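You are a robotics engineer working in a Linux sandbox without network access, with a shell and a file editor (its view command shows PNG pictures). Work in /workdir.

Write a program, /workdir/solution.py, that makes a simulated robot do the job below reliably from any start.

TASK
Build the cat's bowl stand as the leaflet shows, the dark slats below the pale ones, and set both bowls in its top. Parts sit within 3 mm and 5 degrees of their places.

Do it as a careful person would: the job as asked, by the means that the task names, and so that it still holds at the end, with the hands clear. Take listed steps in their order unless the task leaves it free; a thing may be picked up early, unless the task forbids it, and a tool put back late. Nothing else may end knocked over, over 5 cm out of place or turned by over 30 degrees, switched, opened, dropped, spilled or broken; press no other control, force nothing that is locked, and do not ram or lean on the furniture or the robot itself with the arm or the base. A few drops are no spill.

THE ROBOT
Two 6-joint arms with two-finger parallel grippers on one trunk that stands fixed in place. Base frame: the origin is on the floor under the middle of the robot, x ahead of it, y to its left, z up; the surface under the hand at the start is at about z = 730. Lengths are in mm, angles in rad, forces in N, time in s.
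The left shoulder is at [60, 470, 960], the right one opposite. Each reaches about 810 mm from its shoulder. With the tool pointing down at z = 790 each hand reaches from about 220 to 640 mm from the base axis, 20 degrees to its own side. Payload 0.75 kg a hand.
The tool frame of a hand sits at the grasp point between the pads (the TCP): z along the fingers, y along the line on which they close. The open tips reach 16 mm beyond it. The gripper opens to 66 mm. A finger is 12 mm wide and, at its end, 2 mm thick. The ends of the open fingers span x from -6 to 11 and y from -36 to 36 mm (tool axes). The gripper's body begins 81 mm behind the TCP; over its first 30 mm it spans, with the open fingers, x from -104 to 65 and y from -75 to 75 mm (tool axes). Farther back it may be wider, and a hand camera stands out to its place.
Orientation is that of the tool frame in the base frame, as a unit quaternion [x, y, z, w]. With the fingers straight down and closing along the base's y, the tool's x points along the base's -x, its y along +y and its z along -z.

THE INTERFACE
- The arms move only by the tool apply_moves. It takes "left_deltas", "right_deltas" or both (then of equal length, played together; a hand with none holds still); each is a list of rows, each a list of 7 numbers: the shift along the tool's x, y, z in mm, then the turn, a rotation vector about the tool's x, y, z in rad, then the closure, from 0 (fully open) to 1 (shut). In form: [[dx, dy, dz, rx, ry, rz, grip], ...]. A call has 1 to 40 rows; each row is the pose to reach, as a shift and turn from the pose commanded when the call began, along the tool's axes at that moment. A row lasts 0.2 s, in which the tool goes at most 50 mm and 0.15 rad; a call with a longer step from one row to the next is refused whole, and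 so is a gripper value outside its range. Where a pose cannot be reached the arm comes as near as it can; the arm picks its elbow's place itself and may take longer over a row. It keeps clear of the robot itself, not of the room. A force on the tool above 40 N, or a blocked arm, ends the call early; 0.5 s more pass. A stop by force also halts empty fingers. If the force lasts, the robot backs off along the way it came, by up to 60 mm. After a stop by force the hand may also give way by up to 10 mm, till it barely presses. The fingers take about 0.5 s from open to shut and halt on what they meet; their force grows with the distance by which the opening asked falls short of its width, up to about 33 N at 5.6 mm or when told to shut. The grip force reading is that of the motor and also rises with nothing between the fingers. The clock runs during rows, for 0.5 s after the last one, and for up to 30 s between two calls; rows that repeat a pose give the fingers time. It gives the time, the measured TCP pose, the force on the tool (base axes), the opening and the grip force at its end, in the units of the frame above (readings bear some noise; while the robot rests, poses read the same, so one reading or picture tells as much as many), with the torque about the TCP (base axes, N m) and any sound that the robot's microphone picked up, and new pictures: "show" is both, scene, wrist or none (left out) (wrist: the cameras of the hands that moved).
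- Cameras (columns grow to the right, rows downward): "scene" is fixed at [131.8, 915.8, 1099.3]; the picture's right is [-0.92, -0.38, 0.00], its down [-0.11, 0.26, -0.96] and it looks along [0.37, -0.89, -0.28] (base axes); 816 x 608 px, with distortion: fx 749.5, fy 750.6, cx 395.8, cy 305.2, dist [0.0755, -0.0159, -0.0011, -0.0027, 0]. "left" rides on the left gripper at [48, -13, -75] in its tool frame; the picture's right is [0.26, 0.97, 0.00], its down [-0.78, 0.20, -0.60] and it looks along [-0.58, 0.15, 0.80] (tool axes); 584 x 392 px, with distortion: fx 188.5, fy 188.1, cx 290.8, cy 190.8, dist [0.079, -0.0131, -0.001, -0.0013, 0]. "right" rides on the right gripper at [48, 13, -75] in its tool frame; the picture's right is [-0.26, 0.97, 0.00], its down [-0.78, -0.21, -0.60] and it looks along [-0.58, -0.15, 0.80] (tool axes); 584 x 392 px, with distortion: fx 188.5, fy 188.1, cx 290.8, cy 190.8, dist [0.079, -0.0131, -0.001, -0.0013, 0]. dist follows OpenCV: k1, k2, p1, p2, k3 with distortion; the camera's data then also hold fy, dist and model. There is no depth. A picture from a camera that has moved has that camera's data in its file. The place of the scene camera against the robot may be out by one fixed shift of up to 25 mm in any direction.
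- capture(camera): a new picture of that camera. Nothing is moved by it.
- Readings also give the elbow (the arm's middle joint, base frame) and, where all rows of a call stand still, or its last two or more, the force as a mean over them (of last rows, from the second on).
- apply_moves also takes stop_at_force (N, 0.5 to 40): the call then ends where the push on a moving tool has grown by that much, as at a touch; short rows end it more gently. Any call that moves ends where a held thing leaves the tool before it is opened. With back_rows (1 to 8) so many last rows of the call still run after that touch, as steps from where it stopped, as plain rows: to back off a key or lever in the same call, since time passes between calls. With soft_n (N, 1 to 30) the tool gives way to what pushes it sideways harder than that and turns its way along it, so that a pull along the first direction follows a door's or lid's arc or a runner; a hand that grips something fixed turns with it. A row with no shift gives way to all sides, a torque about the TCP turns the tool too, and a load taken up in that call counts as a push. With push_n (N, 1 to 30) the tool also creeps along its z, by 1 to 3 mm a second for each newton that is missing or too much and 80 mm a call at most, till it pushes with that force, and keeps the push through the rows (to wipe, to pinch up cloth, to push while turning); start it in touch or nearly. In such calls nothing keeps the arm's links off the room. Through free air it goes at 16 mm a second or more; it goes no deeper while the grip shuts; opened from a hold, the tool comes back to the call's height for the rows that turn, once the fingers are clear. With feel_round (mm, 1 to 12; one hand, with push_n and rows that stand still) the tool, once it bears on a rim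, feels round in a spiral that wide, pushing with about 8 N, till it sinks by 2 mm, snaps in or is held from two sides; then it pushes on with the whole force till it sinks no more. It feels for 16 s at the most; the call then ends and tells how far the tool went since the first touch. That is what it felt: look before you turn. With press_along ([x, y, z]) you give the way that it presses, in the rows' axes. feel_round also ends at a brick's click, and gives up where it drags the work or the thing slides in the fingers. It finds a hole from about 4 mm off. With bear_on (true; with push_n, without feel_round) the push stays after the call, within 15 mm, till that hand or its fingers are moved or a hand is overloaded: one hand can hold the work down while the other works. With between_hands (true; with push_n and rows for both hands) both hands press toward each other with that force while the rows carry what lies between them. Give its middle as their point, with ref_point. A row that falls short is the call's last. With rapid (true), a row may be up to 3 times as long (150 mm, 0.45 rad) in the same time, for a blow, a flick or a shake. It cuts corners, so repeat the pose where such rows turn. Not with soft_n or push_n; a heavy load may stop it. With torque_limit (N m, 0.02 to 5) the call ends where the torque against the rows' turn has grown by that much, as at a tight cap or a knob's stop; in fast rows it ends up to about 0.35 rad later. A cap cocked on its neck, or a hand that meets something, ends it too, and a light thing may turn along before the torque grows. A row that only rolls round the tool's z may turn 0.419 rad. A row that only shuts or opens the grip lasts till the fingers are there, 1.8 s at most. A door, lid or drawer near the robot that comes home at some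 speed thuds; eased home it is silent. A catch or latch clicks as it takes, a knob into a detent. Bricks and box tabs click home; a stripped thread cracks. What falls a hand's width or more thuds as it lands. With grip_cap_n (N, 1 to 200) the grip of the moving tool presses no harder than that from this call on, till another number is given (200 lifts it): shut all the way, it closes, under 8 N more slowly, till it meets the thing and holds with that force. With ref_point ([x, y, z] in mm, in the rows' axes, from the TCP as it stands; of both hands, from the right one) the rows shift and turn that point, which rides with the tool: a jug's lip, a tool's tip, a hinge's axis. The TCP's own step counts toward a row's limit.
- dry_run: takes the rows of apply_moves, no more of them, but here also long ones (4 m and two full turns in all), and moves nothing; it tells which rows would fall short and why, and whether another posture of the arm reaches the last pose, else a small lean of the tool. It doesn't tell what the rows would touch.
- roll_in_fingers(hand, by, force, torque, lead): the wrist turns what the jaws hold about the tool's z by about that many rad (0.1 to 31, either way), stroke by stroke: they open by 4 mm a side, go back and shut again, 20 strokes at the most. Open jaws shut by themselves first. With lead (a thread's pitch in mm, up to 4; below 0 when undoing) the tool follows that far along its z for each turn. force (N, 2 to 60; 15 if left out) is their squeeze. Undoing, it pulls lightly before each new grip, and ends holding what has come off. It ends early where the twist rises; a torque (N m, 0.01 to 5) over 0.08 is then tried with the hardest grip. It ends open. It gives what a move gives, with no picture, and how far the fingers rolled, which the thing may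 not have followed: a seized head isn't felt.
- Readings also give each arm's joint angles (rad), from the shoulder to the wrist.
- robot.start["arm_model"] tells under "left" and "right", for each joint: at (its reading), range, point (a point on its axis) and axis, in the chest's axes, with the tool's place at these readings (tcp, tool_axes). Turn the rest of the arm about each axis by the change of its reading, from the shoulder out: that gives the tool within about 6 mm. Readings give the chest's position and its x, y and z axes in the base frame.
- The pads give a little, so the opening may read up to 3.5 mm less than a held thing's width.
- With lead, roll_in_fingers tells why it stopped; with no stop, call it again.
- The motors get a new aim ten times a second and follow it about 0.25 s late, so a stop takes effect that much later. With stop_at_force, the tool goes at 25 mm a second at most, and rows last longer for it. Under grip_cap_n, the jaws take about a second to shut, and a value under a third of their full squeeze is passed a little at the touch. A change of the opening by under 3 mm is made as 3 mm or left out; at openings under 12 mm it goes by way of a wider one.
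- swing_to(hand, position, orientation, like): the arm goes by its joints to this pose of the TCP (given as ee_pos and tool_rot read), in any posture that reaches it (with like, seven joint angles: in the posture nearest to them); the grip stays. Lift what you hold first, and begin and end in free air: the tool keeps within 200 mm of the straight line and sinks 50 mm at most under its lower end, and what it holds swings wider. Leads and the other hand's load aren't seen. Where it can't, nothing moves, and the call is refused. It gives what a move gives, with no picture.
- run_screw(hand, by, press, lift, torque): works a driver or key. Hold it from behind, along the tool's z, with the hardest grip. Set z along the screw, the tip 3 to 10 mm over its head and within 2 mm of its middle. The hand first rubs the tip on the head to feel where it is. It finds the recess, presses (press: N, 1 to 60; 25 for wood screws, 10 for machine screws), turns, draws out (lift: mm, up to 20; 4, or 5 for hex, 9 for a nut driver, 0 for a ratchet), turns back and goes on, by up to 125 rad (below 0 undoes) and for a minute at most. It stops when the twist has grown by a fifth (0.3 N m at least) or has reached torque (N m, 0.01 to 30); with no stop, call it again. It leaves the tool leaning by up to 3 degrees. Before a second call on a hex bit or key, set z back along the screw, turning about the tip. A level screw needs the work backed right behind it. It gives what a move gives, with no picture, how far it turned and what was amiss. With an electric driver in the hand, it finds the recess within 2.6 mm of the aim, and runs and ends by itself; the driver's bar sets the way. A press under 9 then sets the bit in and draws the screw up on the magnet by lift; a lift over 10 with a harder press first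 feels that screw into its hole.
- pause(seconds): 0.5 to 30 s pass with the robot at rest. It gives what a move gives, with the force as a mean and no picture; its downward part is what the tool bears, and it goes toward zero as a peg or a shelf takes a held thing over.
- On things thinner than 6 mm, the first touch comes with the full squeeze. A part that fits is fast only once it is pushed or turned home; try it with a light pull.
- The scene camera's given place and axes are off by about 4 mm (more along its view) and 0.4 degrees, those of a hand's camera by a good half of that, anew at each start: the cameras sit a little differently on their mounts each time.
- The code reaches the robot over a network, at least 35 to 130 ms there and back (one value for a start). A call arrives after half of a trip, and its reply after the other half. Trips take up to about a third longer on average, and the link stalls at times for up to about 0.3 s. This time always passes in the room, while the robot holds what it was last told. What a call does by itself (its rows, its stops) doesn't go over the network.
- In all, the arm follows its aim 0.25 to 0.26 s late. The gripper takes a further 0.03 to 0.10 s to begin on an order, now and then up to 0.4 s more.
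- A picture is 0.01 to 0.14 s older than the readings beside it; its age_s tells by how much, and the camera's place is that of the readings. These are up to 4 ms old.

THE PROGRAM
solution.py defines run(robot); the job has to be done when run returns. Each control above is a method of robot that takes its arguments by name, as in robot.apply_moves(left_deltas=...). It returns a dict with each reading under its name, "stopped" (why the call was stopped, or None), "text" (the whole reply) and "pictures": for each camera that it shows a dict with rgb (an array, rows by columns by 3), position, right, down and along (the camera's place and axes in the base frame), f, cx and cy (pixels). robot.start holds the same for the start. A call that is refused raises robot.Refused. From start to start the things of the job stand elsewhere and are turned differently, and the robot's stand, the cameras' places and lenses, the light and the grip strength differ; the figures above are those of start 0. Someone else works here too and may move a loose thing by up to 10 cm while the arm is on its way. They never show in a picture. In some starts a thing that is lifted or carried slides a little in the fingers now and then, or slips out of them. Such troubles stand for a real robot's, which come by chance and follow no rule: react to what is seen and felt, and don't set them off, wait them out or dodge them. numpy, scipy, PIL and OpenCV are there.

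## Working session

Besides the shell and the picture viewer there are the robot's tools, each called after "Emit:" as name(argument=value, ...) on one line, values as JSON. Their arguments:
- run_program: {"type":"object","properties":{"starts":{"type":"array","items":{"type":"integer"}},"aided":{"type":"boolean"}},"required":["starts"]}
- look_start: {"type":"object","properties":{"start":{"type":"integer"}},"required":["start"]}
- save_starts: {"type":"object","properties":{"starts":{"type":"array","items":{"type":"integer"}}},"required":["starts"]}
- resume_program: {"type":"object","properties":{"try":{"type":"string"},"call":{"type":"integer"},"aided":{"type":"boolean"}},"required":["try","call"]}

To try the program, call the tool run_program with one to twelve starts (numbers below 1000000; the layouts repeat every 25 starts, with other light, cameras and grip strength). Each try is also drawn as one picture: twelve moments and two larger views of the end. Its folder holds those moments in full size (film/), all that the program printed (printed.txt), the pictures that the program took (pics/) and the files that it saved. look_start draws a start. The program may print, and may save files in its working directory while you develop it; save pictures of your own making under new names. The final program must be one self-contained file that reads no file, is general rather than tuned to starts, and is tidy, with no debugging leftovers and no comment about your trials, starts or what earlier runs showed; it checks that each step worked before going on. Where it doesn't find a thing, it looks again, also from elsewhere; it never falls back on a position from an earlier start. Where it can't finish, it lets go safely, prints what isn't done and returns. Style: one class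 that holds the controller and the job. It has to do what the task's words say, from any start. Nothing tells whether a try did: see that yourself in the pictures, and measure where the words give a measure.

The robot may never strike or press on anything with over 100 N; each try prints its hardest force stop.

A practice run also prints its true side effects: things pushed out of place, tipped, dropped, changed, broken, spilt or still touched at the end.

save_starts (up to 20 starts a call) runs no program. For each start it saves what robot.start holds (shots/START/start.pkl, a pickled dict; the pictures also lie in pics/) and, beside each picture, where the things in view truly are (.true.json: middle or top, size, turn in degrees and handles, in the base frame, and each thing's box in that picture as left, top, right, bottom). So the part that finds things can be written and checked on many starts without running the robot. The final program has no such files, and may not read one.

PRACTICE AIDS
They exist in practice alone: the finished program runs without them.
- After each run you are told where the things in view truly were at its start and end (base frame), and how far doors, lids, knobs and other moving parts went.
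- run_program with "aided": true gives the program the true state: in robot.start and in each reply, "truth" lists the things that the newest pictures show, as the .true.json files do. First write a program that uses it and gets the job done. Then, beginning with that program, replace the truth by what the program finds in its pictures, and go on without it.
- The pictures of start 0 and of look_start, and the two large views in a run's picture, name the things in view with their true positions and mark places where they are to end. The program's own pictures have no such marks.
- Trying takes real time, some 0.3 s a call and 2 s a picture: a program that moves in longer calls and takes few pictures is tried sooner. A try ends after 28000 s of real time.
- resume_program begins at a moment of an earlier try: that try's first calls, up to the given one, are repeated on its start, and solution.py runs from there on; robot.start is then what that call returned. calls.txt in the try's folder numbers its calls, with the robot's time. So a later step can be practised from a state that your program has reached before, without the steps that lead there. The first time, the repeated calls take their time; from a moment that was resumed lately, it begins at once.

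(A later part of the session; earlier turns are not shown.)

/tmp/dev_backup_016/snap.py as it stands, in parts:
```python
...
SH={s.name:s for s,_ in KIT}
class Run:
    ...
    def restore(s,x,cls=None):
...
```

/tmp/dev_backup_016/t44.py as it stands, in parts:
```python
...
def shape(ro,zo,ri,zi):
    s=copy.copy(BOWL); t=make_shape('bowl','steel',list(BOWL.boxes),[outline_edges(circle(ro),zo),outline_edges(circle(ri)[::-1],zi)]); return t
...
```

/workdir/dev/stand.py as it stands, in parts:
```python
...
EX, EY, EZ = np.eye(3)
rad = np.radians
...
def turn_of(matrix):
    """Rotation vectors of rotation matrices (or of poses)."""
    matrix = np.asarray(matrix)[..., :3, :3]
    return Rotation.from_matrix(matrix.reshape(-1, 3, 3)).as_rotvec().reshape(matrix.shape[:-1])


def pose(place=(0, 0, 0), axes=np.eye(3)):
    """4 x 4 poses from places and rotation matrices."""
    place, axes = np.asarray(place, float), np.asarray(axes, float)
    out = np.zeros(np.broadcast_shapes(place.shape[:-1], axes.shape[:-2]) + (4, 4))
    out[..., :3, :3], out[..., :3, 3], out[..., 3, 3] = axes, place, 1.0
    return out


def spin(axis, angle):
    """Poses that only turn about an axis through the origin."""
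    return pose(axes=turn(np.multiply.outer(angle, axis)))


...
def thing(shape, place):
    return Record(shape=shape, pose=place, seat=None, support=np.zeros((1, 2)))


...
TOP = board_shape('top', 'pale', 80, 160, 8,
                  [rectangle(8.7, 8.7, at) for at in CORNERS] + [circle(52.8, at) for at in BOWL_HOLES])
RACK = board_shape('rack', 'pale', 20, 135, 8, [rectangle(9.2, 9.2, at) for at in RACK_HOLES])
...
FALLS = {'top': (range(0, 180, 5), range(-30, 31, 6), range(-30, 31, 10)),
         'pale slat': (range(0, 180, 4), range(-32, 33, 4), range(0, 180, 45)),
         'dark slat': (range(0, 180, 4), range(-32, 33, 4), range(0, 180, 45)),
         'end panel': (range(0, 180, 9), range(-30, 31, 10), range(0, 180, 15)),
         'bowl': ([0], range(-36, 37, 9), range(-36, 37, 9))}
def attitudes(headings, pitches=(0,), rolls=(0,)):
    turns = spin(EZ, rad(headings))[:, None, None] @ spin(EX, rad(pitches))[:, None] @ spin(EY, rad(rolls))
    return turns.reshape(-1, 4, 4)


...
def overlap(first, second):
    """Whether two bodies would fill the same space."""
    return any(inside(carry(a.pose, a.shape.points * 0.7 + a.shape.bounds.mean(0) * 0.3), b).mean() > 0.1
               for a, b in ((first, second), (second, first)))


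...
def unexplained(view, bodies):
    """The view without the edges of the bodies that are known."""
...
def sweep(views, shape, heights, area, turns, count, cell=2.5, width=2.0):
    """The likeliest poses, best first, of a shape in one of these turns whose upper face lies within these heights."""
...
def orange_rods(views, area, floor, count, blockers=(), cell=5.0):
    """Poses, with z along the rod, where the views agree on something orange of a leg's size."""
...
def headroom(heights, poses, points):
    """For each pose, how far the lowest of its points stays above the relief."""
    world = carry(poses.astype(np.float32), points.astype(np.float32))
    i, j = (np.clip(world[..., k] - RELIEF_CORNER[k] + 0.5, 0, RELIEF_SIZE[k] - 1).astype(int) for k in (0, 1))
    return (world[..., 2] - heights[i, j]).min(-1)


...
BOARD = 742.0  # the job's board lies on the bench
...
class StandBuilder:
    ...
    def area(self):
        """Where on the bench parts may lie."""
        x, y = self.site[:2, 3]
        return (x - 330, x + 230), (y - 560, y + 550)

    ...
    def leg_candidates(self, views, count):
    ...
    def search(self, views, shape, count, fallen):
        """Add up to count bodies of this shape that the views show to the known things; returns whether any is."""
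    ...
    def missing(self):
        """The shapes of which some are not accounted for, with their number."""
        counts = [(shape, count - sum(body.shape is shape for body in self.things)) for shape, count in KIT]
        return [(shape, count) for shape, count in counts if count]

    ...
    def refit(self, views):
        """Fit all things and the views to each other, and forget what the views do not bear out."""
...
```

```bash
cd /workdir/dev && cat see.py
```

```text
    # ------------------------------------------------------------ seeing

    def picture(self, name):
        picture = self.robot.capture(camera=name)['pictures'][name]
        arm = self.arms.get(name)
        if arm is None:
            view = make_view(picture, self.scene_pose)
        else:
            view = make_view(picture, self.true_tool(arm), self.true_mount(arm))
            view.q = arm.q
            mask_fingers(view, arm.opening)
            arm.lens = arm.lens or view
        view.arm, view.rgb = arm, view.rgb * self.balance[name]
        view.robot = [link for other in self.arms.values() if other is not arm for link in self.links(other)]
        return view

    def viewpoints(self, arm, target, distance, headings, leans):
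        """Tool poses from which the hand's camera sees the target clear of the fingers."""
        tools = tool_at((0, 0, 0), np.reshape(headings, (-1, 1)), np.reshape(leans, (1, -1))).reshape(-1, 4, 4)
        spot = arm.mount[:3, 3] + distance * unit([-0.2, 0.05 * arm.side, 1])
        return shifted(tools, target - tools[:, :3, :3] @ spot)

    def find_plinth(self, view):
        """The places where a fixed view may show the plinth, best first."""
        found = []
        for heights in PLINTH_HEIGHT + np.array([[-15], [0], [15]]):
            for place in sweep([view], PLINTH, heights, ((280, 780), (-300, 420)), attitudes(range(-90, 90, 3)), 2, 4, 3):
                body = thing(PLINTH, place)
                known = belief([body], spread(8, (0.3, 0.3, 2)))
                seek([view], body, known.doubt)
                fit([view], [body], [known])
                face = np.vstack([circle(radius, at, 12) for at in BOWL_HOLES for radius in (20, 40, 62)])
                grey = sample(view.rgb, pixels(view, carry(body.pose, np.insert(face, 2, 10, 1)))).mean(1)
                found.append((agreement(body) - np.mean(grey < 0.7 * np.percentile(grey, 80)), body.pose))
        return [pose([*place[:2, 3], PLINTH_HEIGHT - 10]) @ spin(EZ, turn_of(place)[2])
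                for _, place in sorted(found, key=lambda item: -item[0])]

    def set_ground(self, floor):
        """The bare relief: the board, the robot's own trunk, and the leaflets that lean behind the plinth."""
        x, y = np.ogrid[:RELIEF_SIZE[0], :RELIEF_SIZE[1]]
        behind, aside = (row[0] * (x + RELIEF_CORNER[0]) + row[1] * (y + RELIEF_CORNER[1]) + row[3]
                         for row in inverse(self.site)[:2])
        behind -= np.where(np.abs(aside) < 215, 106, 180)
        self.ground = np.where(x + RELIEF_CORNER[0] < 120, 1300, np.maximum(BOARD + 1.4 * behind, floor)).astype(np.float32)

    def scan(self, arm):
        """Pictures of this arm's side of the board, one by one; each round takes them from other places."""
        self.park(self.other(arm))
        twist, shift = 35 * np.sin(2.1 * self.rounds), 45 * np.sin(self.rounds * np.array([1.3, 2.7]))
        for x, y, heading, distance in SCAN:
            target = carry(self.site, np.array([[x + shift[0], arm.side * (y + shift[1]), 0]]))[0]
            tools = self.viewpoints(arm, target, distance, rad(arm.side * (heading + twist)), rad(np.arange(10, 50, 5)))
            tools = tools[self.reachable(arm, tools)]
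            tools = tools[headroom(self.heights(arm, 12), tools, self.bulk(arm)) > 15]
            if len(tools):
                with suppress(Trouble):
                    self.travel(arm, tools[0])
                    yield self.picture(arm.name)
        self.park(arm)

    @staticmethod
    def gauge_camera(arm, views):
        """Find the camera's place on the hand from the fingertips, which alone are dark in all its views."""
        view, tips = Record(**vars(views[0])), thing(fingertip_shape(arm.opening), pose())
        view.rgb, view.free = np.max([other.rgb for other in views], 0), np.ones_like(view.free)
        view.pose, view.robot = pose(), []
        fit([view], [tips], [belief([tips], spread(2.5, 0.01))], reaches=(8, 5, 3, 2))
        if agreement(tips) > 0.5:
            arm.mount = inverse(tips.pose) @ view.mount

    def locate(self, view):
        """Find from the plinth where a hand's view was taken, and learn from it; returns whether that worked."""
        known = self.expect([view])
        aim(view, [self.plinth], known.doubt)
        fit([view], [self.plinth], [known], reaches=(4, 2))
        tried, agreed = self.plinth.support[0]
        if agreed > 0.45 * tried + 12:
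            self.learn(known)
            return True
        view.pose = known.poses[0]
        return False

    def even_colours(self, name, views):
        """Take a camera's colour cast out, by the plinth's pale wood."""
        gain = PALE_WOOD / np.maximum(face_colour(views, self.plinth), 100)
        self.balance[name] = (gain / gain[1]).astype(np.float32)
        for view in views:
            view.rgb = view.rgb * self.balance[name]

    def calibrate(self, site):
        """Scan round the plinth that may be at this site, learning the arms' errors; returns the views if it is."""
        self.site = self.plinth.pose = site
        self.things, views = [self.plinth], []
        self.set_ground(BOARD + 110)
        for arm in self.arms.values():
            arm.errors, arm.doubt = np.zeros(len(ARM_ERRORS)), np.diag(ARM_ERRORS ** 2)
            own = list(self.scan(arm))
            self.gauge_camera(arm, own)
            if sum(self.locate(view) for view in own) < 3:
                return None
            self.even_colours(arm.name, own)
            views += own
        return views

    def pictures(self, arms, scene=True):
        return [self.picture(name) for name in [arm.name for arm in arms] + ['scene'] * scene]

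    def adjust(self, views, doubts, ties=()):
        """Fit the views, and some bodies that are given with their doubts, to all else that is known.

        Returns what came out for the hands.
        """
        subjects = [body for body, _ in doubts]
        held = [arm.held for arm in self.arms.values()]
        rest = [body for body in self.things if not among(body, subjects + held)]
        hands = [[view for view in views if view.arm is arm] for arm in self.arms.values()]
        hands = [self.expect(own) for own in hands if own]
        beliefs = [belief([view], spread(0.4, 0.03)) for view in views if not view.arm]
        beliefs += [belief([body], doubt) for body, doubt in doubts]
        if among(self.plinth, rest):
            frame = [self.plinth] + [body for body in rest if body.seat]
            for body in frame[1:]:
                body.pose = where(body.seat)
            slope = np.vstack([leverage(body.pose[:3, 3] - self.plinth.pose[:3, 3]) for body in frame])
            play = block_diag(spread(0.01, 0.001), *[spread(1.2 if body.shape is BOWL else 0.3, 0.4) for body in frame[1:]])
            beliefs.append(belief(frame, slope @ spread((0.3, 0.3, 0.1), (0.03, 0.03, 0.08)) @ slope.T + play))
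        others = [belief([body], doubt_of(body, 0.3 if body is self.rack else 1.5))
                  for body in rest if body is not self.plinth and not body.seat]
        fit(views, subjects + rest, hands + beliefs + others, ties=ties, reaches=(5, 3, 2))
        for known in others:
            known.items[0].pose = known.poses[0]
        return hands

    def conclude(self, hands, part):
        """Learn from a fit about a part, and forget the other things that it showed to be gone."""
        gone = [body for body in self.things
                if body is not part and body.support[:, 0].sum() > 80 and agreement(body) < 0.3]
        for body in gone:
            self.forget(body)
        if among(self.plinth, gone):
            raise Trouble('the plinth has been moved')
        for known in hands:
            self.learn(known)

    def second_guess(self, views, part, doubt, elsewhere=()):
        """Search more widely for a part, and move it if it fits clearly better there; returns whether it did."""
        others = [body for body in self.things if body is not part]
        best, place = merit(part) + 3 + 0.04 * part.support[:, 0].sum(), None
        for k, start in enumerate([part.pose, *elsewhere]):
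            guess = thing(part.shape, start)
            seek(views, guess, doubt, others)
            fit(views, [guess], [belief([guess], doubt)], others, reaches=(3, 2))
            step = gap(guess.pose, start)
            score = merit(guess) - 0.5 * step @ np.linalg.solve(doubt, step) - 3 * (k > 0)
            if score > best and agreement(guess) > 0.5:
                best, place = score, guess.pose
        if place is not None:
            part.pose = place
        return place is not None

    def look(self, views, part, distance):
        """Measure where a resting part is, which may have moved by some distance; returns whether it is seen."""
        hands = self.adjust(views, [(part, doubt_of(part, 1.2))])
        lengthwise = spread((0, 0.2 * part.shape.bounds[1, 1], 0), 0, part.pose)
        if self.second_guess(views, part, doubt_of(part, distance) + lengthwise):
            hands = self.adjust(views, [(part, doubt_of(part, 1.2))])
        self.conclude(hands, part)
        return agreement(part) > 0.55

    def watch(self, views):
        """Measure where the part in the first view's hand is, in the fingers and against all else."""
        arm, part = views[0].arm, views[0].arm.held
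        if arm.opening < 3:
            raise Trouble(f'the {part.shape.name} has slipped out')
        flat = not among(part.shape, (TOP, BOWL))
        play = spread((1, 0.5, 1), (0.8, 1.2, 0.6)) if flat else spread(1, 2)
        slide = spread((4, 0.5, 4), (0.8, 5, 0.8)) if flat else spread((3, 2, 3), (8, 5, 4))
        for last in (False, True):
            in_hand = squared(arm.in_hand) if flat else arm.in_hand
            lever = leverage(in_hand[:3, 3] - PINCH)
            part.pose = self.true_tool(arm) @ in_hand
            hands = self.adjust(views, [(part, spread(50, 50))], [(views[0], part, in_hand, lever @ play @ lever.T)])
            tool = views[0].pose
            lever = np.kron(np.eye(2), tool[:3, :3]) @ lever
            slid = not last and self.second_guess(views, part, lever @ slide @ lever.T, slips(tool, in_hand))
            arm.in_hand = inverse(tool) @ part.pose
            if not slid:
                break
        self.conclude(hands, part)
        if agreement(part) < 0.3 or part.shape is TOP and abs(arm.in_hand[:3, 2] @ arm.grasp[2, :3]) < np.cos(rad(10)):
            raise Trouble(f'the {part.shape.name} is not held well')

    def examine(self, part):
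        """Look at a resting part with each hand in turn; returns the views."""
        views = []
        for arm in self.arms.values():
            self.park(self.other(arm))
            end = carry(part.pose, np.outer([-0.6, 0.6], part.shape.bounds[1] * EY))
            for distance in (170, 260):
                if self.point_camera(arm, part, end[np.argmax(arm.side * end[:, 1])], distance):
                    views.append(self.picture(arm.name))
        return views + [self.picture('scene')]

    def point_camera(self, arm, body, target, distance):
        """Go where the hand's camera sees much of the body round the target; returns whether there is such a place."""
        tools = self.viewpoints(arm, target, distance, rad(np.arange(0, 360, 20)), rad([0, 15, 30, 45]))
        tools = tools[self.reachable(arm, tools)]
        tools = tools[headroom(self.heights(arm, 30), tools, self.bulk(arm)) > 20]
        view, scores = Record(**vars(arm.lens)), []
        view.robot = self.links(self.other(arm))
        for view.pose in tools:
            points = carry(body.pose, edge_points(view, body, self.things).points)
            scores.append(np.sum(np.exp(-np.linalg.norm(points - target, axis=1) / 80)))
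        if scores:
            self.travel(arm, tools[np.argmax(scores)])
        return bool(scores)
```

```bash
cd /workdir/dev && for r in 016_start35 017_start55 016_start47; do echo == $r; grep -n -i -E "search|stock|missing" ../runs/$r/trace.txt | head -8 | cut -c1-220; done; cat tracer.py; cat snap.py
```

```text
== 016_start35
1:#49 FOUND 14 MISSING [('leg', 1)]
2:#94 FOUND leg[507, 193, 779]:0.87 MISSING []
== 017_start55
2:#49 FOUND 14 MISSING [('leg', 1)]
3:#96 FOUND leg[375, 282, 773]:0.72 MISSING []
90:#292 FOUND  MISSING [('dark slat', 1)]
121:#391 FOUND dark slat[285, -148, 714]:0.62 MISSING []
124:#431 FOUND dark slat[471, -82, 751]:0.78 MISSING []
127:#477 FOUND dark slat[488, 477, 762]:0.57 MISSING []
131:#523 FOUND  MISSING [('dark slat', 1)]
133:#567 FOUND dark slat[608, 99, 751]:0.75 MISSING []
== 016_start47
1:#49 FOUND 14 MISSING [('leg', 1)]
2:#90 FOUND leg[412, 137, 777]:0.85 MISSING []
import time, traceback, os
np.set_printoptions(precision=2,suppress=True,linewidth=200)
LOGF=[None]
def say(*a):
    s=' '.join(str(x) for x in a)
    if LOGF[0] is None: print(s)
    else: LOGF[0].write(s+'\n'); LOGF[0].flush()
def g6(g): return '[%.1f %.1f %.1f|%.1f %.1f %.1f]'%(*g[:3],*np.degrees(g[3:]))
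def tl(T): return 'h%d/l%d'%(np.degrees(np.arctan2(-T[0,1],T[1,1])),np.degrees(np.arctan2(-T[2,0],-T[2,2])))
def overlay(view,bodies,scale=2):
    im=np.clip(view.rgb,0,255).astype(np.uint8)[...,::-1].copy()
    im[view.free<0.5]=im[view.free<0.5]//4*3+np.array([40,0,0],np.uint8)
    im=cv2.resize(im,None,fx=scale,fy=scale,interpolation=cv2.INTER_CUBIC)
    for b in bodies:
        f=edge_points(view,b,bodies,spacing=4)
        if not len(f.at): continue
        f=find_steps(view,b,f,2); ok=((np.abs(f.offset)<0.7)*f.strength).max(1)>0
        for p,n,o in zip(f.at,f.across,ok):
            t=n[::-1]*(1,-1)*1.1; a=((p-t+.5)*scale-.5)*16; c=((p+t+.5)*scale-.5)*16
            cv2.line(im,tuple(int(x) for x in a),tuple(int(x) for x in c),(0,200,0) if o else (255,0,255),1,cv2.LINE_AA,4)
    return im
class Dev(StandBuilder):
    goal=None; out='.'; save=True
    def p(s,*a): say('#%d'%s.robot.n,*a)
    def note(s,t): s.p('TROUBLE',t)
    def travel(s,arm,goal):
        r=super().travel(arm,goal); g=gap(s.true_tool(arm),goal)
        if np.abs(g[:3]).max()>8: s.p('travel',arm.name,goal[:3,3].round(),'MISS',g6(g))
        return r
    def lower(s,arm,goal,way=EZ,free=True):
        super().lower(arm,goal,way,free); g=gap(s.true_tool(arm),goal)
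        h=misfit(arm.held,s.goal)[:,2] if arm.held and s.goal else None
        s.p('  down' if not free else '  low',g6(g),'F%.0f'%s.robot.last[arm.name+'_wrist_force'][2],'' if h is None else 'h %.1f..%.1f'%(h.min(),h.max()))
    def set_grip(s,arm,o):
        super().set_grip(arm,o)
        if o==0: s.p('  shut %.1f'%arm.opening)
    def report(s,tag,views,part,g,pl):
        t='  %s %s %.2f n=%s %s'%(tag,''.join(v.arm.name[0] if v.arm else 's' for v in views),agreement(part),part.support[:,0].round().astype(int),g6(g))
        if s.goal is not None: t+=' goal '+g6(gap(part.pose,where(s.goal)))
        a=views[0].arm; bias=np.linalg.norm((s.seen_tool(a)-s.true_tool(a))[:3,3]) if a else 0
        if bias>1: t+=' bias %.1f'%bias
        if np.abs(gap(s.plinth.pose,pl)[:3]).max()>.7: t+=' PLINTH '+g6(gap(s.plinth.pose,pl))
        for b in s.things:
            if b is not part and hasattr(b,'support') and b.support[:,0].sum()>50 and agreement(b)<.4: t+=' ?%s%s %.2f/%d'%(b.shape.name,b.pose[:2,3].round().astype(int),agreement(b),b.support[:,0].sum())
        s.p(t+s.err(views,part)); s.dump(views)
    def dump(s,views):
        if not s.save: return
        os.makedirs(s.out+'/ov',exist_ok=True)
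        for v in views: cv2.imwrite(s.out+'/ov/%03d%s.jpg'%(v.n,v.arm.name[0] if v.arm else 's'),overlay(v,s.things),[cv2.IMWRITE_JPEG_QUALITY,85])
    def picture(s,name):
        v=super().picture(name); v.n=s.robot.n; v.arms={n:(a.q,a.opening) for n,a in s.arms.items()}; v.truth=s.robot.last.get('truth') or []
        for t in v.truth:
            if 'plinth' in t['name']: s.tp=t
        return v
    tp=None
    def err(s,views,part):
        key={'leg':'leg','dark slat':'dark','pale slat':'pale','end panel':'panel','top':'top','bowl':'bowl'}.get(part.shape.name)
        T=[t for v in views for t in v.truth if key and key in t['name']]
        if not T or not s.tp: return ''
        c=carry(part.pose,np.array([[0,0,-18*(part.shape is BOWL)]]))[0]-s.plinth.pose[:3,3]
        R=spin(EZ,rad((s.tp['yaw']+180)%180-90)-turn_of(s.plinth.pose)[2])[:3,:3]
        d=min((R@c+np.array(s.tp['centre'])+[0,0,1.5]-t['centre'] for t in T),key=np.linalg.norm)
        return ' ERR%s'%d.round(1) if np.abs(d).max()>2.4 else ''
    def second_guess(s,views,part,doubt,elsewhere=()):
        m,T=merit(part),part.pose; r=super().second_guess(views,part,doubt,elsewhere)
        if r: s.p('  GUESS merit was %.1f'%m,g6(gap(part.pose,T)))
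        return r
    def turn_grooves(s,views,leg,lead=0.0):
        r=super().turn_grooves(views,leg,lead)
        if r and lead: s.p('  GROOVES turned')
        return r
    snapf=None
    def snap(s,kind,views,part,arg=None):
        if s.snapf is None: s.snapf=open(s.out+'/snaps.pkl','wb')
        ix=lambda b: next((k for k,o in enumerate(s.things) if o is b),None)
        pickle.dump(dict(kind=kind,n=s.robot.n,arg=arg,part=ix(part),views=[(v.n,v.arm.name if v.arm else 'scene',v.arms) for v in views],
            things=[(b.shape.name,b.pose,b.seat.name if b.seat else None) for b in s.things],site=s.site,scene_pose=s.scene_pose,balance=dict(s.balance),
            goal=s.goal and (s.goal.name,s.goal.base.shape.name,s.goal.local,s.goal.entry),
            arms={n:dict({k:copy.copy(v) for k,v in vars(a).items() if k not in('held','lens')},held=ix(a.held)) for n,a in s.arms.items()}),s.snapf); s.snapf.flush()
    def look(s,views,part,distance):
        s.snap('look',views,part,distance)
        T,pl=part.pose,s.plinth.pose; r=super().look(views,part,distance); s.report('look',views,part,gap(part.pose,T),pl); return r
    def watch(s,views):
        s.snap('watch',views,views[0].arm.held); a=views[0].arm; T,pl=a.in_hand.copy(),s.plinth.pose; r=super().watch(views); s.report('watch',views,a.held,gap(a.in_hand,T),pl); return r
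    def forget(s,b):
        s.p('FORGET',b.shape.name,b.pose[:3,3].round(),'%.2f'%agreement(b) if hasattr(b,'support') else ''); super().forget(b)
    def search_all(s,views):
        s.snap('search',views,s.plinth)
        old=list(s.things); super().search_all(views)
        s.p('FOUND',' '.join('%s%s:%.2f'%(b.shape.name,b.pose[:3,3].round().astype(int).tolist(),agreement(b)) for b in s.things if not among(b,old)) if s.rounds else len(s.things),'MISSING',[(a.name,n) for a,n in s.missing()])
        if s.rounds or s.missing(): s.dump(views)
    def approach(s,move):
        part=move.part; s.goal=None; s.p('PICK',part.shape.name,part.pose[:3,3].round(),move.arm.name,carry(move.grasp,PINCH[None])[0].round(),tl(part.pose@move.twin@move.grasp),'cost %.1f open %d'%(move.cost,move.room.opening),'for',move.goal.name if hasattr(move,'goal') else 'passing' if move.slid is None else 'SLIDING '+g6(gap(move.slid,part.pose)))
        return super().approach(move)
    def pass_on(s,move):
        s.p('PASS',move.part.shape.name,'to',move.arm.name,carry(move.grasp,PINCH[None])[0].round(),tl(move.grasp),'cost %.1f'%move.cost); return super().pass_on(move)
    def sweep_across(s,arm,goal):
        a=arm.aim; super().sweep_across(arm,goal); s.p('  sweep',g6(gap(arm.aim,a)),g6(gap(s.true_tool(arm),arm.aim)),'F%.0f'%s.robot.last[arm.name+'_wrist_force'][2])
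    def off_centre(s,arm,bowl):
        o=super().off_centre(arm,bowl); T=s.robot.last.get('truth') or []; tr=''
        if s.tp:
            R=spin(EZ,-rad((s.tp['yaw']+180)%180-90))[:2,:2]
            tr=min((R@(np.array(t['centre'])-s.tp['centre'])[:2]-bowl.seat.local[:2,3] for t in T if 'cat bowl' in t['name']),key=np.linalg.norm,default='')
        s.p('  OFF',arm.name,(-o[:2]).round(1),'truth',tr,'%.2f'%agreement(bowl),tl(s.true_tool(arm))); return o
    def set_down(s,arm):
        s.p('SETDOWN',arm.held.shape.name); return super().set_down(arm)
    def put(s,move):
        s.goal=move.goal; s.p('PUT',move.goal.name,where(move.goal)[:3,3].round(),tl(where(move.goal)@inverse(move.arm.in_hand@move.twin)))
        try: return super().put(move)
        finally: s.goal=None
def dev_run(robot,main):
    LOGF[0]=open('trace.txt','w'); t=time.time()
    b=Dev(Logged(robot))
    try: getattr(b,main)()
    except Exception: say(traceback.format_exc()); print(traceback.format_exc()[-300:])
    say('real %.0f s'%(time.time()-t),'cpu %.0f'%time.process_time(),'undone',[x.name for x in b.seats if not x.part])
from t9 import *
import glob
exec(open('/workdir/dev/tracer.py').read())
SH={s.name:s for s,_ in KIT}
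class Run:
    def __init__(s,name):
        s.d=glob.glob('/workdir/runs/'+name)[0]; s.R=Replay(s.d); s.snaps=[]
        with open(s.d+'/snaps.pkl','rb') as f:
            while True:
                try: s.snaps.append(pickle.load(f))
                except EOFError: break
    def at(s,n): return next(x for x in s.snaps if x['n']==n)
    def restore(s,x,cls=None):
        b=(cls or Dev)(s.R); b.snap=lambda *a:None; b.save=False; b.out='/tmp'
        for n,p,seat in x['things']:
            o={'plinth':b.plinth,'rack':b.rack}.get(n) or thing(SH[n],p); o.pose=p; b.things.append(o)
            if seat: o.seat=next(t for t in b.seats if t.name==seat); o.seat.part=o
        b.site,b.scene_pose,b.balance=x['site'],x['scene_pose'],x['balance']; b.set_ground(BOARD)
        for n,a in x['arms'].items():
            vars(b.arms[n]).update(copy.deepcopy(a)); b.arms[n].held=None if a['held'] is None else b.things[a['held']]
        for o in b.things: o.support=np.zeros((1,2))
        for a in b.arms.values():
            if hasattr(a,'given_mount'): a.mount=nudge(a.given_mount,a.errors[9:]); a.errors=np.r_[a.errors[:9],np.zeros(6)]; a.doubt[9:]=0; a.doubt[:,9:]=0; a.doubt[9:,9:]=np.diag(ARM_ERRORS[9:]**2)/4
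        views=[]
        for n,name,arms in x['views']:
            for k,(q,o) in arms.items(): b.arms[k].q,b.arms[k].opening=q,o
            s.R.n=n-1; views.append(b.picture(name))
        if x['goal']: g=x['goal']; b.goal=Record(name=g[0],base=b.plinth if g[1]=='plinth' else b.rack,local=g[2],entry=g[3])
        return b,views,b.things[x['part'] or 0]
```

```bash
cd /workdir/dev && cat > t48.py <<'E'
"""t48.py RUN_startS: leg candidates of the first survey vs truth"""
from snap import *
for name in sys.argv[1:]:
    r=Run(name); x=next(x for x in r.snaps if x['kind']=='search'); x2=r.snaps[[k for k,y in enumerate(r.snaps) if y['kind']=='search'][1]]
    b,views,_=r.restore(x)
    b.search(views,RACK,1,None); b.search(views,TOP,1,None); b.refit(views)
    T={tuple(t['centre']):t for v in views for t in v.truth}; pl=next(t for t in T.values() if 'plinth' in t['name'])
    R=spin(EZ,turn_of(b.plinth.pose)[2]-rad((pl['yaw']+180)%180-90))[:3,:3]
    legs=[(b.plinth.pose[:3,3]+R@(np.array(t['centre'])-pl['centre']-[0,0,1.5]),t) for t in T.values() if 'leg' in t['name']]
    for c,t in legs: print('truth',c.round(),t['tilt'],t['yaw'])
    rods=orange_rods(views,b.area(),BOARD,5,b.things)
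    for p,(sc,leg) in zip(rods,b.leg_candidates(views,5)): print(p[:3,3].round(),p[:3,2].round(2),'->',leg.pose[:3,3].round(),leg.pose[:3,2].round(2),'%.2f'%sc)
E
export OMP_NUM_THREADS=1 OPENBLAS_NUM_THREADS=1; python t48.py 016_start35 017_start55 016_start47
```

```text
truth [381. 242. 790.] 0 -112.0
truth [472. 238. 790.] 0 104.0
truth [ 374. -102.  790.] 0 128.0
truth [507. 193. 780.] 90 21.0
[ 372. -106.  788.] [0. 0. 1.] -> [ 373. -102.  789.] [0. 0. 1.] 0.80
[482. 324. 758.] [-0.   -0.97  0.22] -> [483. 324. 758.] [ 0.02 -0.98  0.22] 0.03
[382. 244. 788.] [0. 0. 1.] -> [380. 242. 789.] [ 0. -0.  1.] 0.80
[537. 174. 753.] [0.71 0.71 0.  ] -> [537. 175. 755.] [0.84 0.53 0.06] 0.07
[472. 239. 793.] [0. 0. 1.] -> [471. 238. 789.] [-0. -0.  1.] 0.79
truth [375. 282. 774.] 56 -2.0
truth [321.  59. 790.] 0 -168.0
truth [329. 265. 790.] 0 -1.0
truth [405. -41. 790.] 0 178.0
[320.  58. 783.] [0. 0. 1.] -> [321.  59. 788.] [-0.01 -0.    1.  ] 0.73
[330. 268. 788.] [0. 0. 1.] -> [329. 265. 789.] [-0.01 -0.    1.  ] 0.79
[405. -42. 783.] [0. 0. 1.] -> [405. -41. 788.] [-0.01  0.    1.  ] 0.83
[385. 378. 753.] [0. 1. 0.] -> [385. 380. 754.] [-0.01  1.   -0.04] 0.31
[375. 283. 758.] [0. 1. 0.] -> [377. 283. 763.] [0.12 0.95 0.28] 0.37
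truth [289.  51. 790.] 0 -95.0
truth [412. 137. 778.] 66 -82.0
truth [302. 105. 790.] 0 -164.0
truth [349.  68. 791.] 0 0.0
[349.  66. 788.] [0. 0. 1.] -> [349.  68. 790.] [-0.01  0.    1.  ] 0.82
[449.  86. 753.] [-0.5   0.87  0.  ] -> [446. 100. 755.] [-0.38  0.92 -0.01] 0.05
[454. 161. 753.] [-0.26  0.97  0.  ] -> [453. 161. 750.] [-0.26  0.96 -0.03] 0.10
[289.  51. 783.] [0. 0. 1.] -> [289.  51. 789.] [-0.01  0.    1.  ] 0.72
[304. 111. 788.] [0. 0. 1.] -> [302. 105. 789.] [-0.01 -0.    1.  ] 0.75
```

```bash
cd /workdir/dev && cat ovs.py && ls ../runs/017_start55/ov | tr '\n' ' ' | cut -c1-1500; cat geo.py | sed -n 1,75p
```

```text
import sys,cv2,numpy as np
"""ovs.py RUN cols scale name[:x0,y0,x1,y1] ..."""
run,cols,sc=sys.argv[1],int(sys.argv[2]),float(sys.argv[3]); ims=[]
import glob
run=glob.glob('/workdir/runs/'+run+'*')[0]
for n in sys.argv[4:]:
    n,*c=n.split(':'); im=cv2.imread(f'{run}/ov/{n}.jpg')
    if c: x0,y0,x1,y1=map(int,c[0].split(',')); im=im[y0:y1,x0:x1]
    im=cv2.resize(im,None,fx=sc,fy=sc,interpolation=cv2.INTER_AREA); cv2.putText(im,n,(4,16),0,.55,(0,255,255),2); ims.append(im)
h=max(i.shape[0] for i in ims); w=max(i.shape[1] for i in ims)
M=np.zeros((h*((len(ims)+cols-1)//cols),w*cols,3),np.uint8)
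for k,i in enumerate(ims): M[k//cols*h:k//cols*h+i.shape[0],k%cols*w:k%cols*w+i.shape[1]]=i
cv2.imwrite('/workdir/v/a.png',M)
005l.jpg 007l.jpg 009l.jpg 011l.jpg 013l.jpg 015l.jpg 017l.jpg 019l.jpg 021l.jpg 023l.jpg 025l.jpg 028r.jpg 030r.jpg 032r.jpg 034r.jpg 036r.jpg 038r.jpg 040r.jpg 042r.jpg 044r.jpg 046r.jpg 048r.jpg 052l.jpg 054l.jpg 056l.jpg 058l.jpg 060l.jpg 062l.jpg 064l.jpg 066l.jpg 068l.jpg 070l.jpg 072l.jpg 075r.jpg 077r.jpg 079r.jpg 081r.jpg 083r.jpg 085r.jpg 087r.jpg 089r.jpg 091r.jpg 093r.jpg 095r.jpg 098l.jpg 099s.jpg 105l.jpg 108l.jpg 109s.jpg 111l.jpg 113l.jpg 114s.jpg 120l.jpg 121s.jpg 124r.jpg 125s.jpg 131r.jpg 133r.jpg 134s.jpg 136r.jpg 138r.jpg 139s.jpg 145r.jpg 146s.jpg 149l.jpg 150s.jpg 156l.jpg 158l.jpg 159s.jpg 161l.jpg 163l.jpg 164s.jpg 170l.jpg 171s.jpg 174r.jpg 175s.jpg 181r.jpg 184r.jpg 185s.jpg 187r.jpg 189r.jpg 190s.jpg 192r.jpg 193s.jpg 195r.jpg 196s.jpg 202r.jpg 203s.jpg 206l.jpg 207s.jpg 213l.jpg 215l.jpg 216s.jpg 218l.jpg 220l.jpg 221s.jpg 227l.jpg 228s.jpg 231r.jpg 232s.jpg 238r.jpg 250l.jpg 252l.jpg 254l.jpg 256l.jpg 258l.jpg 260l.jpg 262l.jpg 264l.jpg 266l.jpg 268l.jpg 270l.jpg 273r.jpg 275r.jpg 277r.jpg 279r.jpg 281r.jpg 283r.jpg 285r.jpg 287r.jpg 289r.jpg 291r.jpg 294r.jpg 295s.jpg 301r.jpg 303r.jpg 304s.jpg 311r.jpg 312s.jpg 315l.jpg 316s.jpg 322l.jpg 325l.jpg 326r.jpg 327s.jpg 329l.jpg 330r.jpg 332l.jpg 333r.jpg 334s.jpg 336l.jpg 337r.jpg 338s.jpg 346l.jpg 347r.jpg 348s.jpg 351l.jpg 353l.jpg 355l.jpg 357l.jpg 359l.jpg 361l.jpg 363l.jpg 365l.jpg 367l.jpg 370r.jpg 372r.jpg 374r.jpg 376r.jpg 378r.jpg 380r.jpg 382r.jpg 384r.jpg 386r.jpg 388r.jpg 390r.jpg 393l.j
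import numpy as np
from scipy.spatial.transform import Rotation

# ---------------------------------------------------------------- rigid motions

EX, EY, EZ = np.eye(3)
rad = np.radians


def unit(v):
    v = np.asarray(v, float)
    return v / np.maximum(np.linalg.norm(v, axis=-1, keepdims=True), 1e-12)


def turn(vector):
    """Rotation matrices of rotation vectors."""
    vector = np.asarray(vector, float)
    return Rotation.from_rotvec(vector.reshape(-1, 3)).as_matrix().reshape(vector.shape + (3,))


def turn_of(matrix):
    """Rotation vectors of rotation matrices (or of poses)."""
    matrix = np.asarray(matrix)[..., :3, :3]
    return Rotation.from_matrix(matrix.reshape(-1, 3, 3)).as_rotvec().reshape(matrix.shape[:-1])


def pose(place=(0, 0, 0), axes=np.eye(3)):
    """4 x 4 poses from places and rotation matrices."""
    place, axes = np.asarray(place, float), np.asarray(axes, float)
    out = np.zeros(np.broadcast_shapes(place.shape[:-1], axes.shape[:-2]) + (4, 4))
    out[..., :3, :3], out[..., :3, 3], out[..., 3, 3] = axes, place, 1.0
    return out


def spin(axis, angle):
    """Poses that only turn about an axis through the origin."""
    return pose(axes=turn(np.multiply.outer(angle, axis)))


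def inverse(T):
    back = np.swapaxes(T[..., :3, :3], -1, -2)
    return pose(-(back @ T[..., :3, 3:])[..., 0], back)


def carry(T, points):
    """Points (n, 3) of a frame, in the frame that the pose T is given in."""
    return points @ np.swapaxes(T[..., :3, :3], -1, -2) + T[..., None, :3, 3]


def nudge(T, step):
    """T shifted by step[:3] and turned about its own origin by step[3:], both in outer axes."""
    step = np.asarray(step, float)
    return pose(T[..., :3, 3] + step[..., :3], turn(step[..., 3:]) @ T[..., :3, :3])


def gap(A, B):
    """The step that nudges B onto A."""
    return np.concatenate([A[..., :3, 3] - B[..., :3, 3],
                           turn_of(A[..., :3, :3] @ np.swapaxes(B[..., :3, :3], -1, -2))], -1)


def shifted(T, shift):
    return pose(T[..., :3, 3] + shift, T[..., :3, :3])


def among(item, items):
    return any(item is other for other in items)


def skew(v):
    return np.cross(np.eye(3), v)


# ---------------------------------------------------------------- arm kinematics
# Joints: waist, shoulder, elbow, forearm roll, wrist pitch, wrist roll. With all
```

View /workdir/start0/pics/000_scene.png

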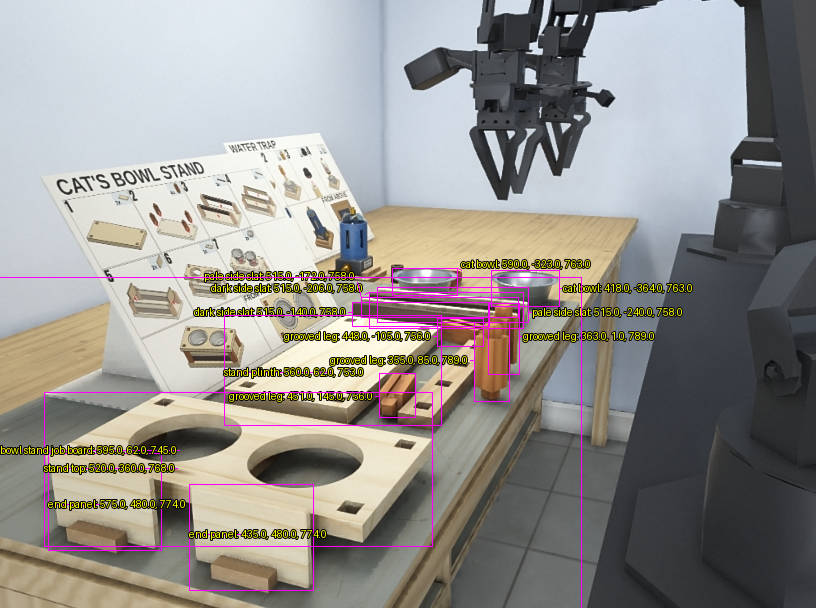

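```bash
cd /workdir/dev && python ovs.py 017_start55 3 0.4 273r 275r 277r 279r 281r 283r 285r 287r 289r; grep -n "DROPPED\|FOUND" ../runs/017_start5[35]/trace.txt ../runs/017_start6[0478]/trace.txt ../runs/017_start5[01]/trace.txt | cut -c9-150
```

```text
017_start53/trace.txt:2:#49 FOUND 15 MISSING []
017_start53/trace.txt:37:#110 DROPPED leg at [ 555. -314.  848.] opening 14.9
017_start53/trace.txt:106:#281 FOUND  MISSING [('bowl', 1)]
017_start53/trace.txt:114:#292 DROPPED dark slat at [412. 152. 848.] opening 0.0
017_start53/trace.txt:118:#343 FOUND  MISSING [('dark slat', 1), ('bowl', 1)]
017_start53/trace.txt:146:#441 FOUND dark slat[662, 31, 743]:0.88 MISSING [('bowl', 1)]
017_start53/trace.txt:149:#485 FOUND dark slat[391, 56, 757]:0.73 MISSING [('bowl', 1)]
017_start53/trace.txt:152:#531 FOUND  MISSING [('dark slat', 1), ('bowl', 1)]
017_start53/trace.txt:154:#577 FOUND  MISSING [('dark slat', 1), ('bowl', 1)]
017_start53/trace.txt:157:#621 FOUND dark slat[391, 56, 757]:0.76 MISSING [('bowl', 1)]
017_start53/trace.txt:160:#667 FOUND  MISSING [('dark slat', 1), ('bowl', 1)]
017_start53/trace.txt:162:#713 FOUND dark slat[485, 76, 751]:0.59 MISSING [('bowl', 1)]
017_start53/trace.txt:166:#759 FOUND  MISSING [('dark slat', 1), ('bowl', 1)]
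017_start55/trace.txt:2:#49 FOUND 14 MISSING [('leg', 1)]
017_start55/trace.txt:3:#96 FOUND leg[375, 282, 773]:0.72 MISSING []
017_start55/trace.txt:85:#240 DROPPED dark slat at [ 397. -138.  897.] opening 0.0
017_start55/trace.txt:90:#292 FOUND  MISSING [('dark slat', 1)]
017_start55/trace.txt:121:#391 FOUND dark slat[285, -148, 714]:0.62 MISSING []
017_start55/trace.txt:124:#431 FOUND dark slat[471, -82, 751]:0.78 MISSING []
017_start55/trace.txt:127:#477 FOUND dark slat[488, 477, 762]:0.57 MISSING []
017_start55/trace.txt:131:#523 FOUND  MISSING [('dark slat', 1)]
017_start55/trace.txt:133:#567 FOUND dark slat[608, 99, 751]:0.75 MISSING []
017_start55/trace.txt:136:#611 FOUND  MISSING [('dark slat', 1)]
017_start55/trace.txt:138:#657 FOUND dark slat[437, 104, 752]:0.70 MISSING []
017_start55/trace.txt:141:#703 FOUND dark slat[471, -82, 751]:0.75 MISSING []
017_start60/trace.txt:2:#49 FOUND 15 MISSING []
017_start60/trace.txt:49:#134 DROPPED leg at [433. -42. 910.] opening 0.0
017_start60/trace.txt:53:#185 FOUND leg[455, -75, 758]:0.81 MISSING []
017_start60/trace.txt:145:#349 DROPPED dark slat at [ 440. -204.  874.] opening 0.0
017_start60/trace.txt:149:#399 FOUND dark slat[521, -211, 763]:0.62 MISSING []
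017_start60/trace.txt:152:#445 FOUND dark slat[522, -209, 757]:0.76 MISSING []
017_start60/trace.txt:155:#489 FOUND dark slat[523, -211, 758]:0.63 MISSING []
017_start60/trace.txt:158:#533 FOUND dark slat[522, -208, 757]:0.74 MISSING []
017_start60/trace.txt:161:#579 FOUND dark slat[516, -211, 765]:0.72 MISSING []
017_start60/trace.txt:164:#623 FOUND dark slat[653, 91, 755]:0.86 MISSING []
017_start60/trace.txt:167:#669 FOUND dark slat[523, -209, 757]:0.72 MISSING []
017_start60/trace.txt:170:#715 FOUND dark slat[517, -211, 764]:0.69 MISSING []
017_start64/trace.txt:2:#47 FOUND 14 MISSING [('leg', 1)]
017_start64/trace.txt:3:#88 FOUND leg[358, 121, 776]:0.87 MISSING []
017_start64/trace.txt:49:#162 DROPPED leg at [273.  64. 912.] opening 0.0
017_start64/trace.txt:53:#213 FOUND leg[249, 131, 756]:0.76 MISSING []
017_start64/trace.txt:144:#417 FOUND pale slat[413, -68, 758]:0.85 MISSING []
017_start64/trace.txt:152:#428 DROPPED pale slat at [373. -30. 902.] opening 0.0
017_start64/trace.txt:156:#465 FOUND pale slat[442, -42, 756]:0.91 MISSING []
017_start64/trace.txt:251:#652 DROPPED bowl at [ 340. -262.  833.] opening 0.0
017_start64/trace.txt:255:#702 FOUND bowl[340, -297, 780]:0.87 MISSING []
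017_start67/trace.txt:2:#49 FOUND 14 MISSING [('leg', 1)]
017_start67/trace.txt:3:#94 FOUND leg[333, 175, 788]:0.71 MISSING []
017_start67/trace.txt:44:#170 DROPPED leg at [358.  85. 931.] opening 0.0
017_start67/trace.txt:48:#221 FOUND leg[336, 81, 788]:0.79 MISSING []
017_start67/trace.txt:57:#283 FOUND leg[431, -105, 756]:0.80 MISSING []
017_start67/trace.txt:209:#567 DROPPED pale slat at [464. -93. 907.] opening 0.0
017_start67/trace.txt:213:#619 FOUND pale slat[507, -97, 798]:0.71 MISSING []
017_start67/trace.txt:268:#717 DROPPED end panel at [435. 480. 898.] opening 0.0
017_start67/trace.txt:272:#770 FOUND end panel[430, 480, 774]:0.81 MISSING []
017_start68/trace.txt:2:#49 FOUND 15 MISSING []
017_start68/trace.txt:153:#336 DROPPED end panel at [488. -29. 925.] opening 0.0
017_start68/trace.txt:157:#388 FOUND  MISSING [('end panel', 1)]
017_start68/trace.txt:186:#485 FOUND end panel[696, -97, 732]:0.69 MISSING []
017_start68/trace.txt:189:#531 FOUND end panel[712, -23, 788]:0.60 MISSING []
017_start68/trace.txt:192:#575 FOUND end panel[651, 24, 771]:0.67 MISSING []
017_start68/trace.txt:196:#621 FOUND end panel[423, -50, 762]:0.89 MISSING []
017_start68/trace.txt:228:#677 DROPPED top at [559. 267. 931.] opening 0.0
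017_start68/trace.txt:232:#730 FOUND top[547, 317, 770]:0.93 MISSING []
017_start50/trace.txt:2:#49 FOUND 15 MISSING []
017_start50/trace.txt:77:#228 FOUND dark slat[505, -197, 757]:0.72 MISSING []
017_start50/trace.txt:224:#513 DROPPED end panel at [562. 480. 890.] opening 0.0
017_start50/trace.txt:228:#562 FOUND end panel[556, 490, 774]:0.84 MISSING []
017_start50/trace.txt:252:#600 DROPPED top at [530. 341. 908.] opening 0.0
017_start50/trace.txt:256:#653 FOUND top[513, 362, 768]:0.93 MISSING []
017_start50/trace.txt:285:#705 DROPPED bowl at [ 586. -239.  907.] opening 0.0
017_start50/trace.txt:289:#757 FOUND bowl[578, -285, 780]:0.87 MISSING []
017_start51/trace.txt:2:#49 FOUND 15 MISSING []
017_start51/trace.txt:56:#143 DROPPED leg at [356. -18. 912.] opening 0.0
017_start51/trace.txt:60:#195 FOUND leg[369, -41, 788]:0.84 MISSING []
017_start51/trace.txt:125:#313 DROPPED dark slat at [ 429. -214.  906.] opening 0.0
017_start51/trace.txt:129:#363 FOUND dark slat[523, -219, 761]:0.90 MISSING []
017_start51/trace.txt:295:#671 DROPPED bowl at [ 468. -312.  931.] opening 0.0
017_start51/trace.txt:299:#725 FOUND bowl[440, -373, 780]:0.95 MISSING []
```

View /workdir/v/a.png

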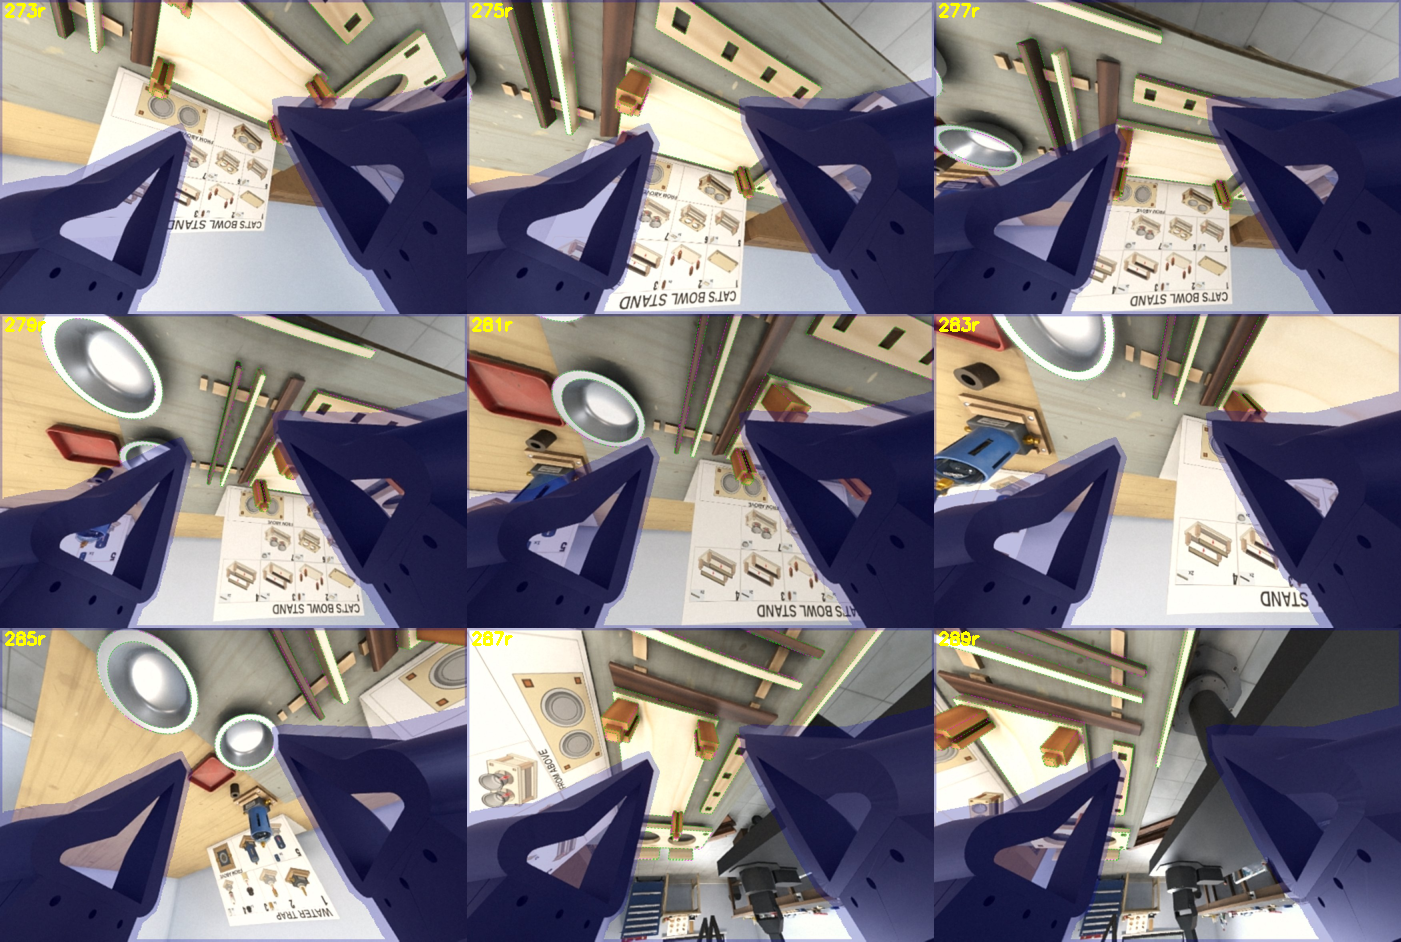

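```bash
cd /workdir/dev && cat > t49.py <<'E'
"""t49.py RUN_startS shape [n...]: rank of the true place among sweep's peaks"""
from snap import *
r=Run(sys.argv[1]); shape=next(s for n,s in SH.items() if sys.argv[2] in n); want=[int(a) for a in sys.argv[3:]]
def truth_of(b,views):
    T={tuple(t['centre']):t for v in views for t in v.truth}; pl=next(t for t in T.values() if 'plinth' in t['name'])
    R=spin(EZ,turn_of(b.plinth.pose)[2]-rad((pl['yaw']+180)%180-90))[:3,:3]
    return [(b.plinth.pose[:3,3]+R@(np.array(t['centre'])-pl['centre']-[0,0,1.5]),t) for t in T.values() if shape.name.split()[0] in t['name'] and t['tilt']>3]
for x in r.snaps:
    if x['kind']!='search' or want and x['n'] not in want: continue
    b,views,_=r.restore(x)
    if not any(s is shape for s,_ in b.missing()): continue
    tr=truth_of(b,views)
    if not tr: continue
    c=tr[0][0]; b.refit(views); t=time.time(); area=[(a-130,a+130) for a in c[:2]+(35,-25)]
    P=sweep((unexplained(view,b.things) for view in views),shape,BOARD+np.arange(-4,140,5),area,attitudes(*FALLS[shape.name]),90,3.26,2.5)
    print('#%d'%x['n'],c.round(),tr[0][1]['tilt'],tr[0][1]['yaw'],'%.0fs'%(time.time()-t))
    for k,p in enumerate(P):
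        d=p[:3,3]-c
        if np.linalg.norm(d)<25 or k<3:
            o=thing(shape,p); print('   ',k,d.round(),'t%d'%np.degrees(np.arccos(abs(p[2,2]))),'room %.0f'%headroom(b.ground-12,p,shape.points),[y.shape.name for y in b.things if overlap(o,y)])
E
export OMP_NUM_THREADS=1 OPENBLAS_NUM_THREADS=1; (python t49.py 017_start55 dark 292 431 > ../v/o1.txt 2>&1; python t49.py 017_start68 panel 388 621 >> ../v/o1.txt 2>&1) & python t49.py 017_start53 dark 343 441 485 > ../v/o2.txt 2>&1; wait; cat ../v/o1.txt ../v/o2.txt
```

```text
#292 [471. -82. 752.] 115 -1.0 5s
    0 [ 29. -15. -16.] t4 room -23 []
    1 [159. -21. -25.] t0 room -30 []
    2 [159.  24. -25.] t0 room -31 []
#431 [471. -83. 752.] 115 -1.0 4s
    0 [ 29. -18. -11.] t3 room -18 []
    1 [117. -28.  -3.] t12 room -23 []
    2 [ 88. -21. -12.] t8 room -24 ['plinth']
#388 [424. -50. 763.] 90 -21.0 4s
    0 [-0.  1.  1.] t89 room 30 []
    1 [-69.  44.  16.] t15 room 17 []
    2 [-53.  44.  16.] t15 room 17 []
#621 [424. -50. 763.] 90 -21.0 4s
    0 [-0.  1. -4.] t89 room 25 ['rack']
    1 [-14. -34. -29.] t15 room -28 []
    2 [  3. -96. -35.] t17 room -42 []
#343 [392.  57. 757.] 138 90.0 5s
    0 [-0. -5. -0.] t45 room 12 []
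    1 [-59. -25. -35.] t0 room -24 []
    2 [ 91. -18. -25.] t3 room -24 []
#441 [392.  57. 757.] 138 90.0 5s
    0 [ 9. -5. -5.] t0 room 6 ['rack']
    1 [  9. -21.  -5.] t0 room 6 ['rack']
    2 [-59. -21. -35.] t0 room -24 []
#485 [392.  57. 757.] 138 90.0 5s
    0 [-59. -28. -35.] t0 room -24 []
    1 [  9.  -5. -10.] t0 room 1 ['rack']
    2 [ 94. -25. -35.] t0 room -24 []
```

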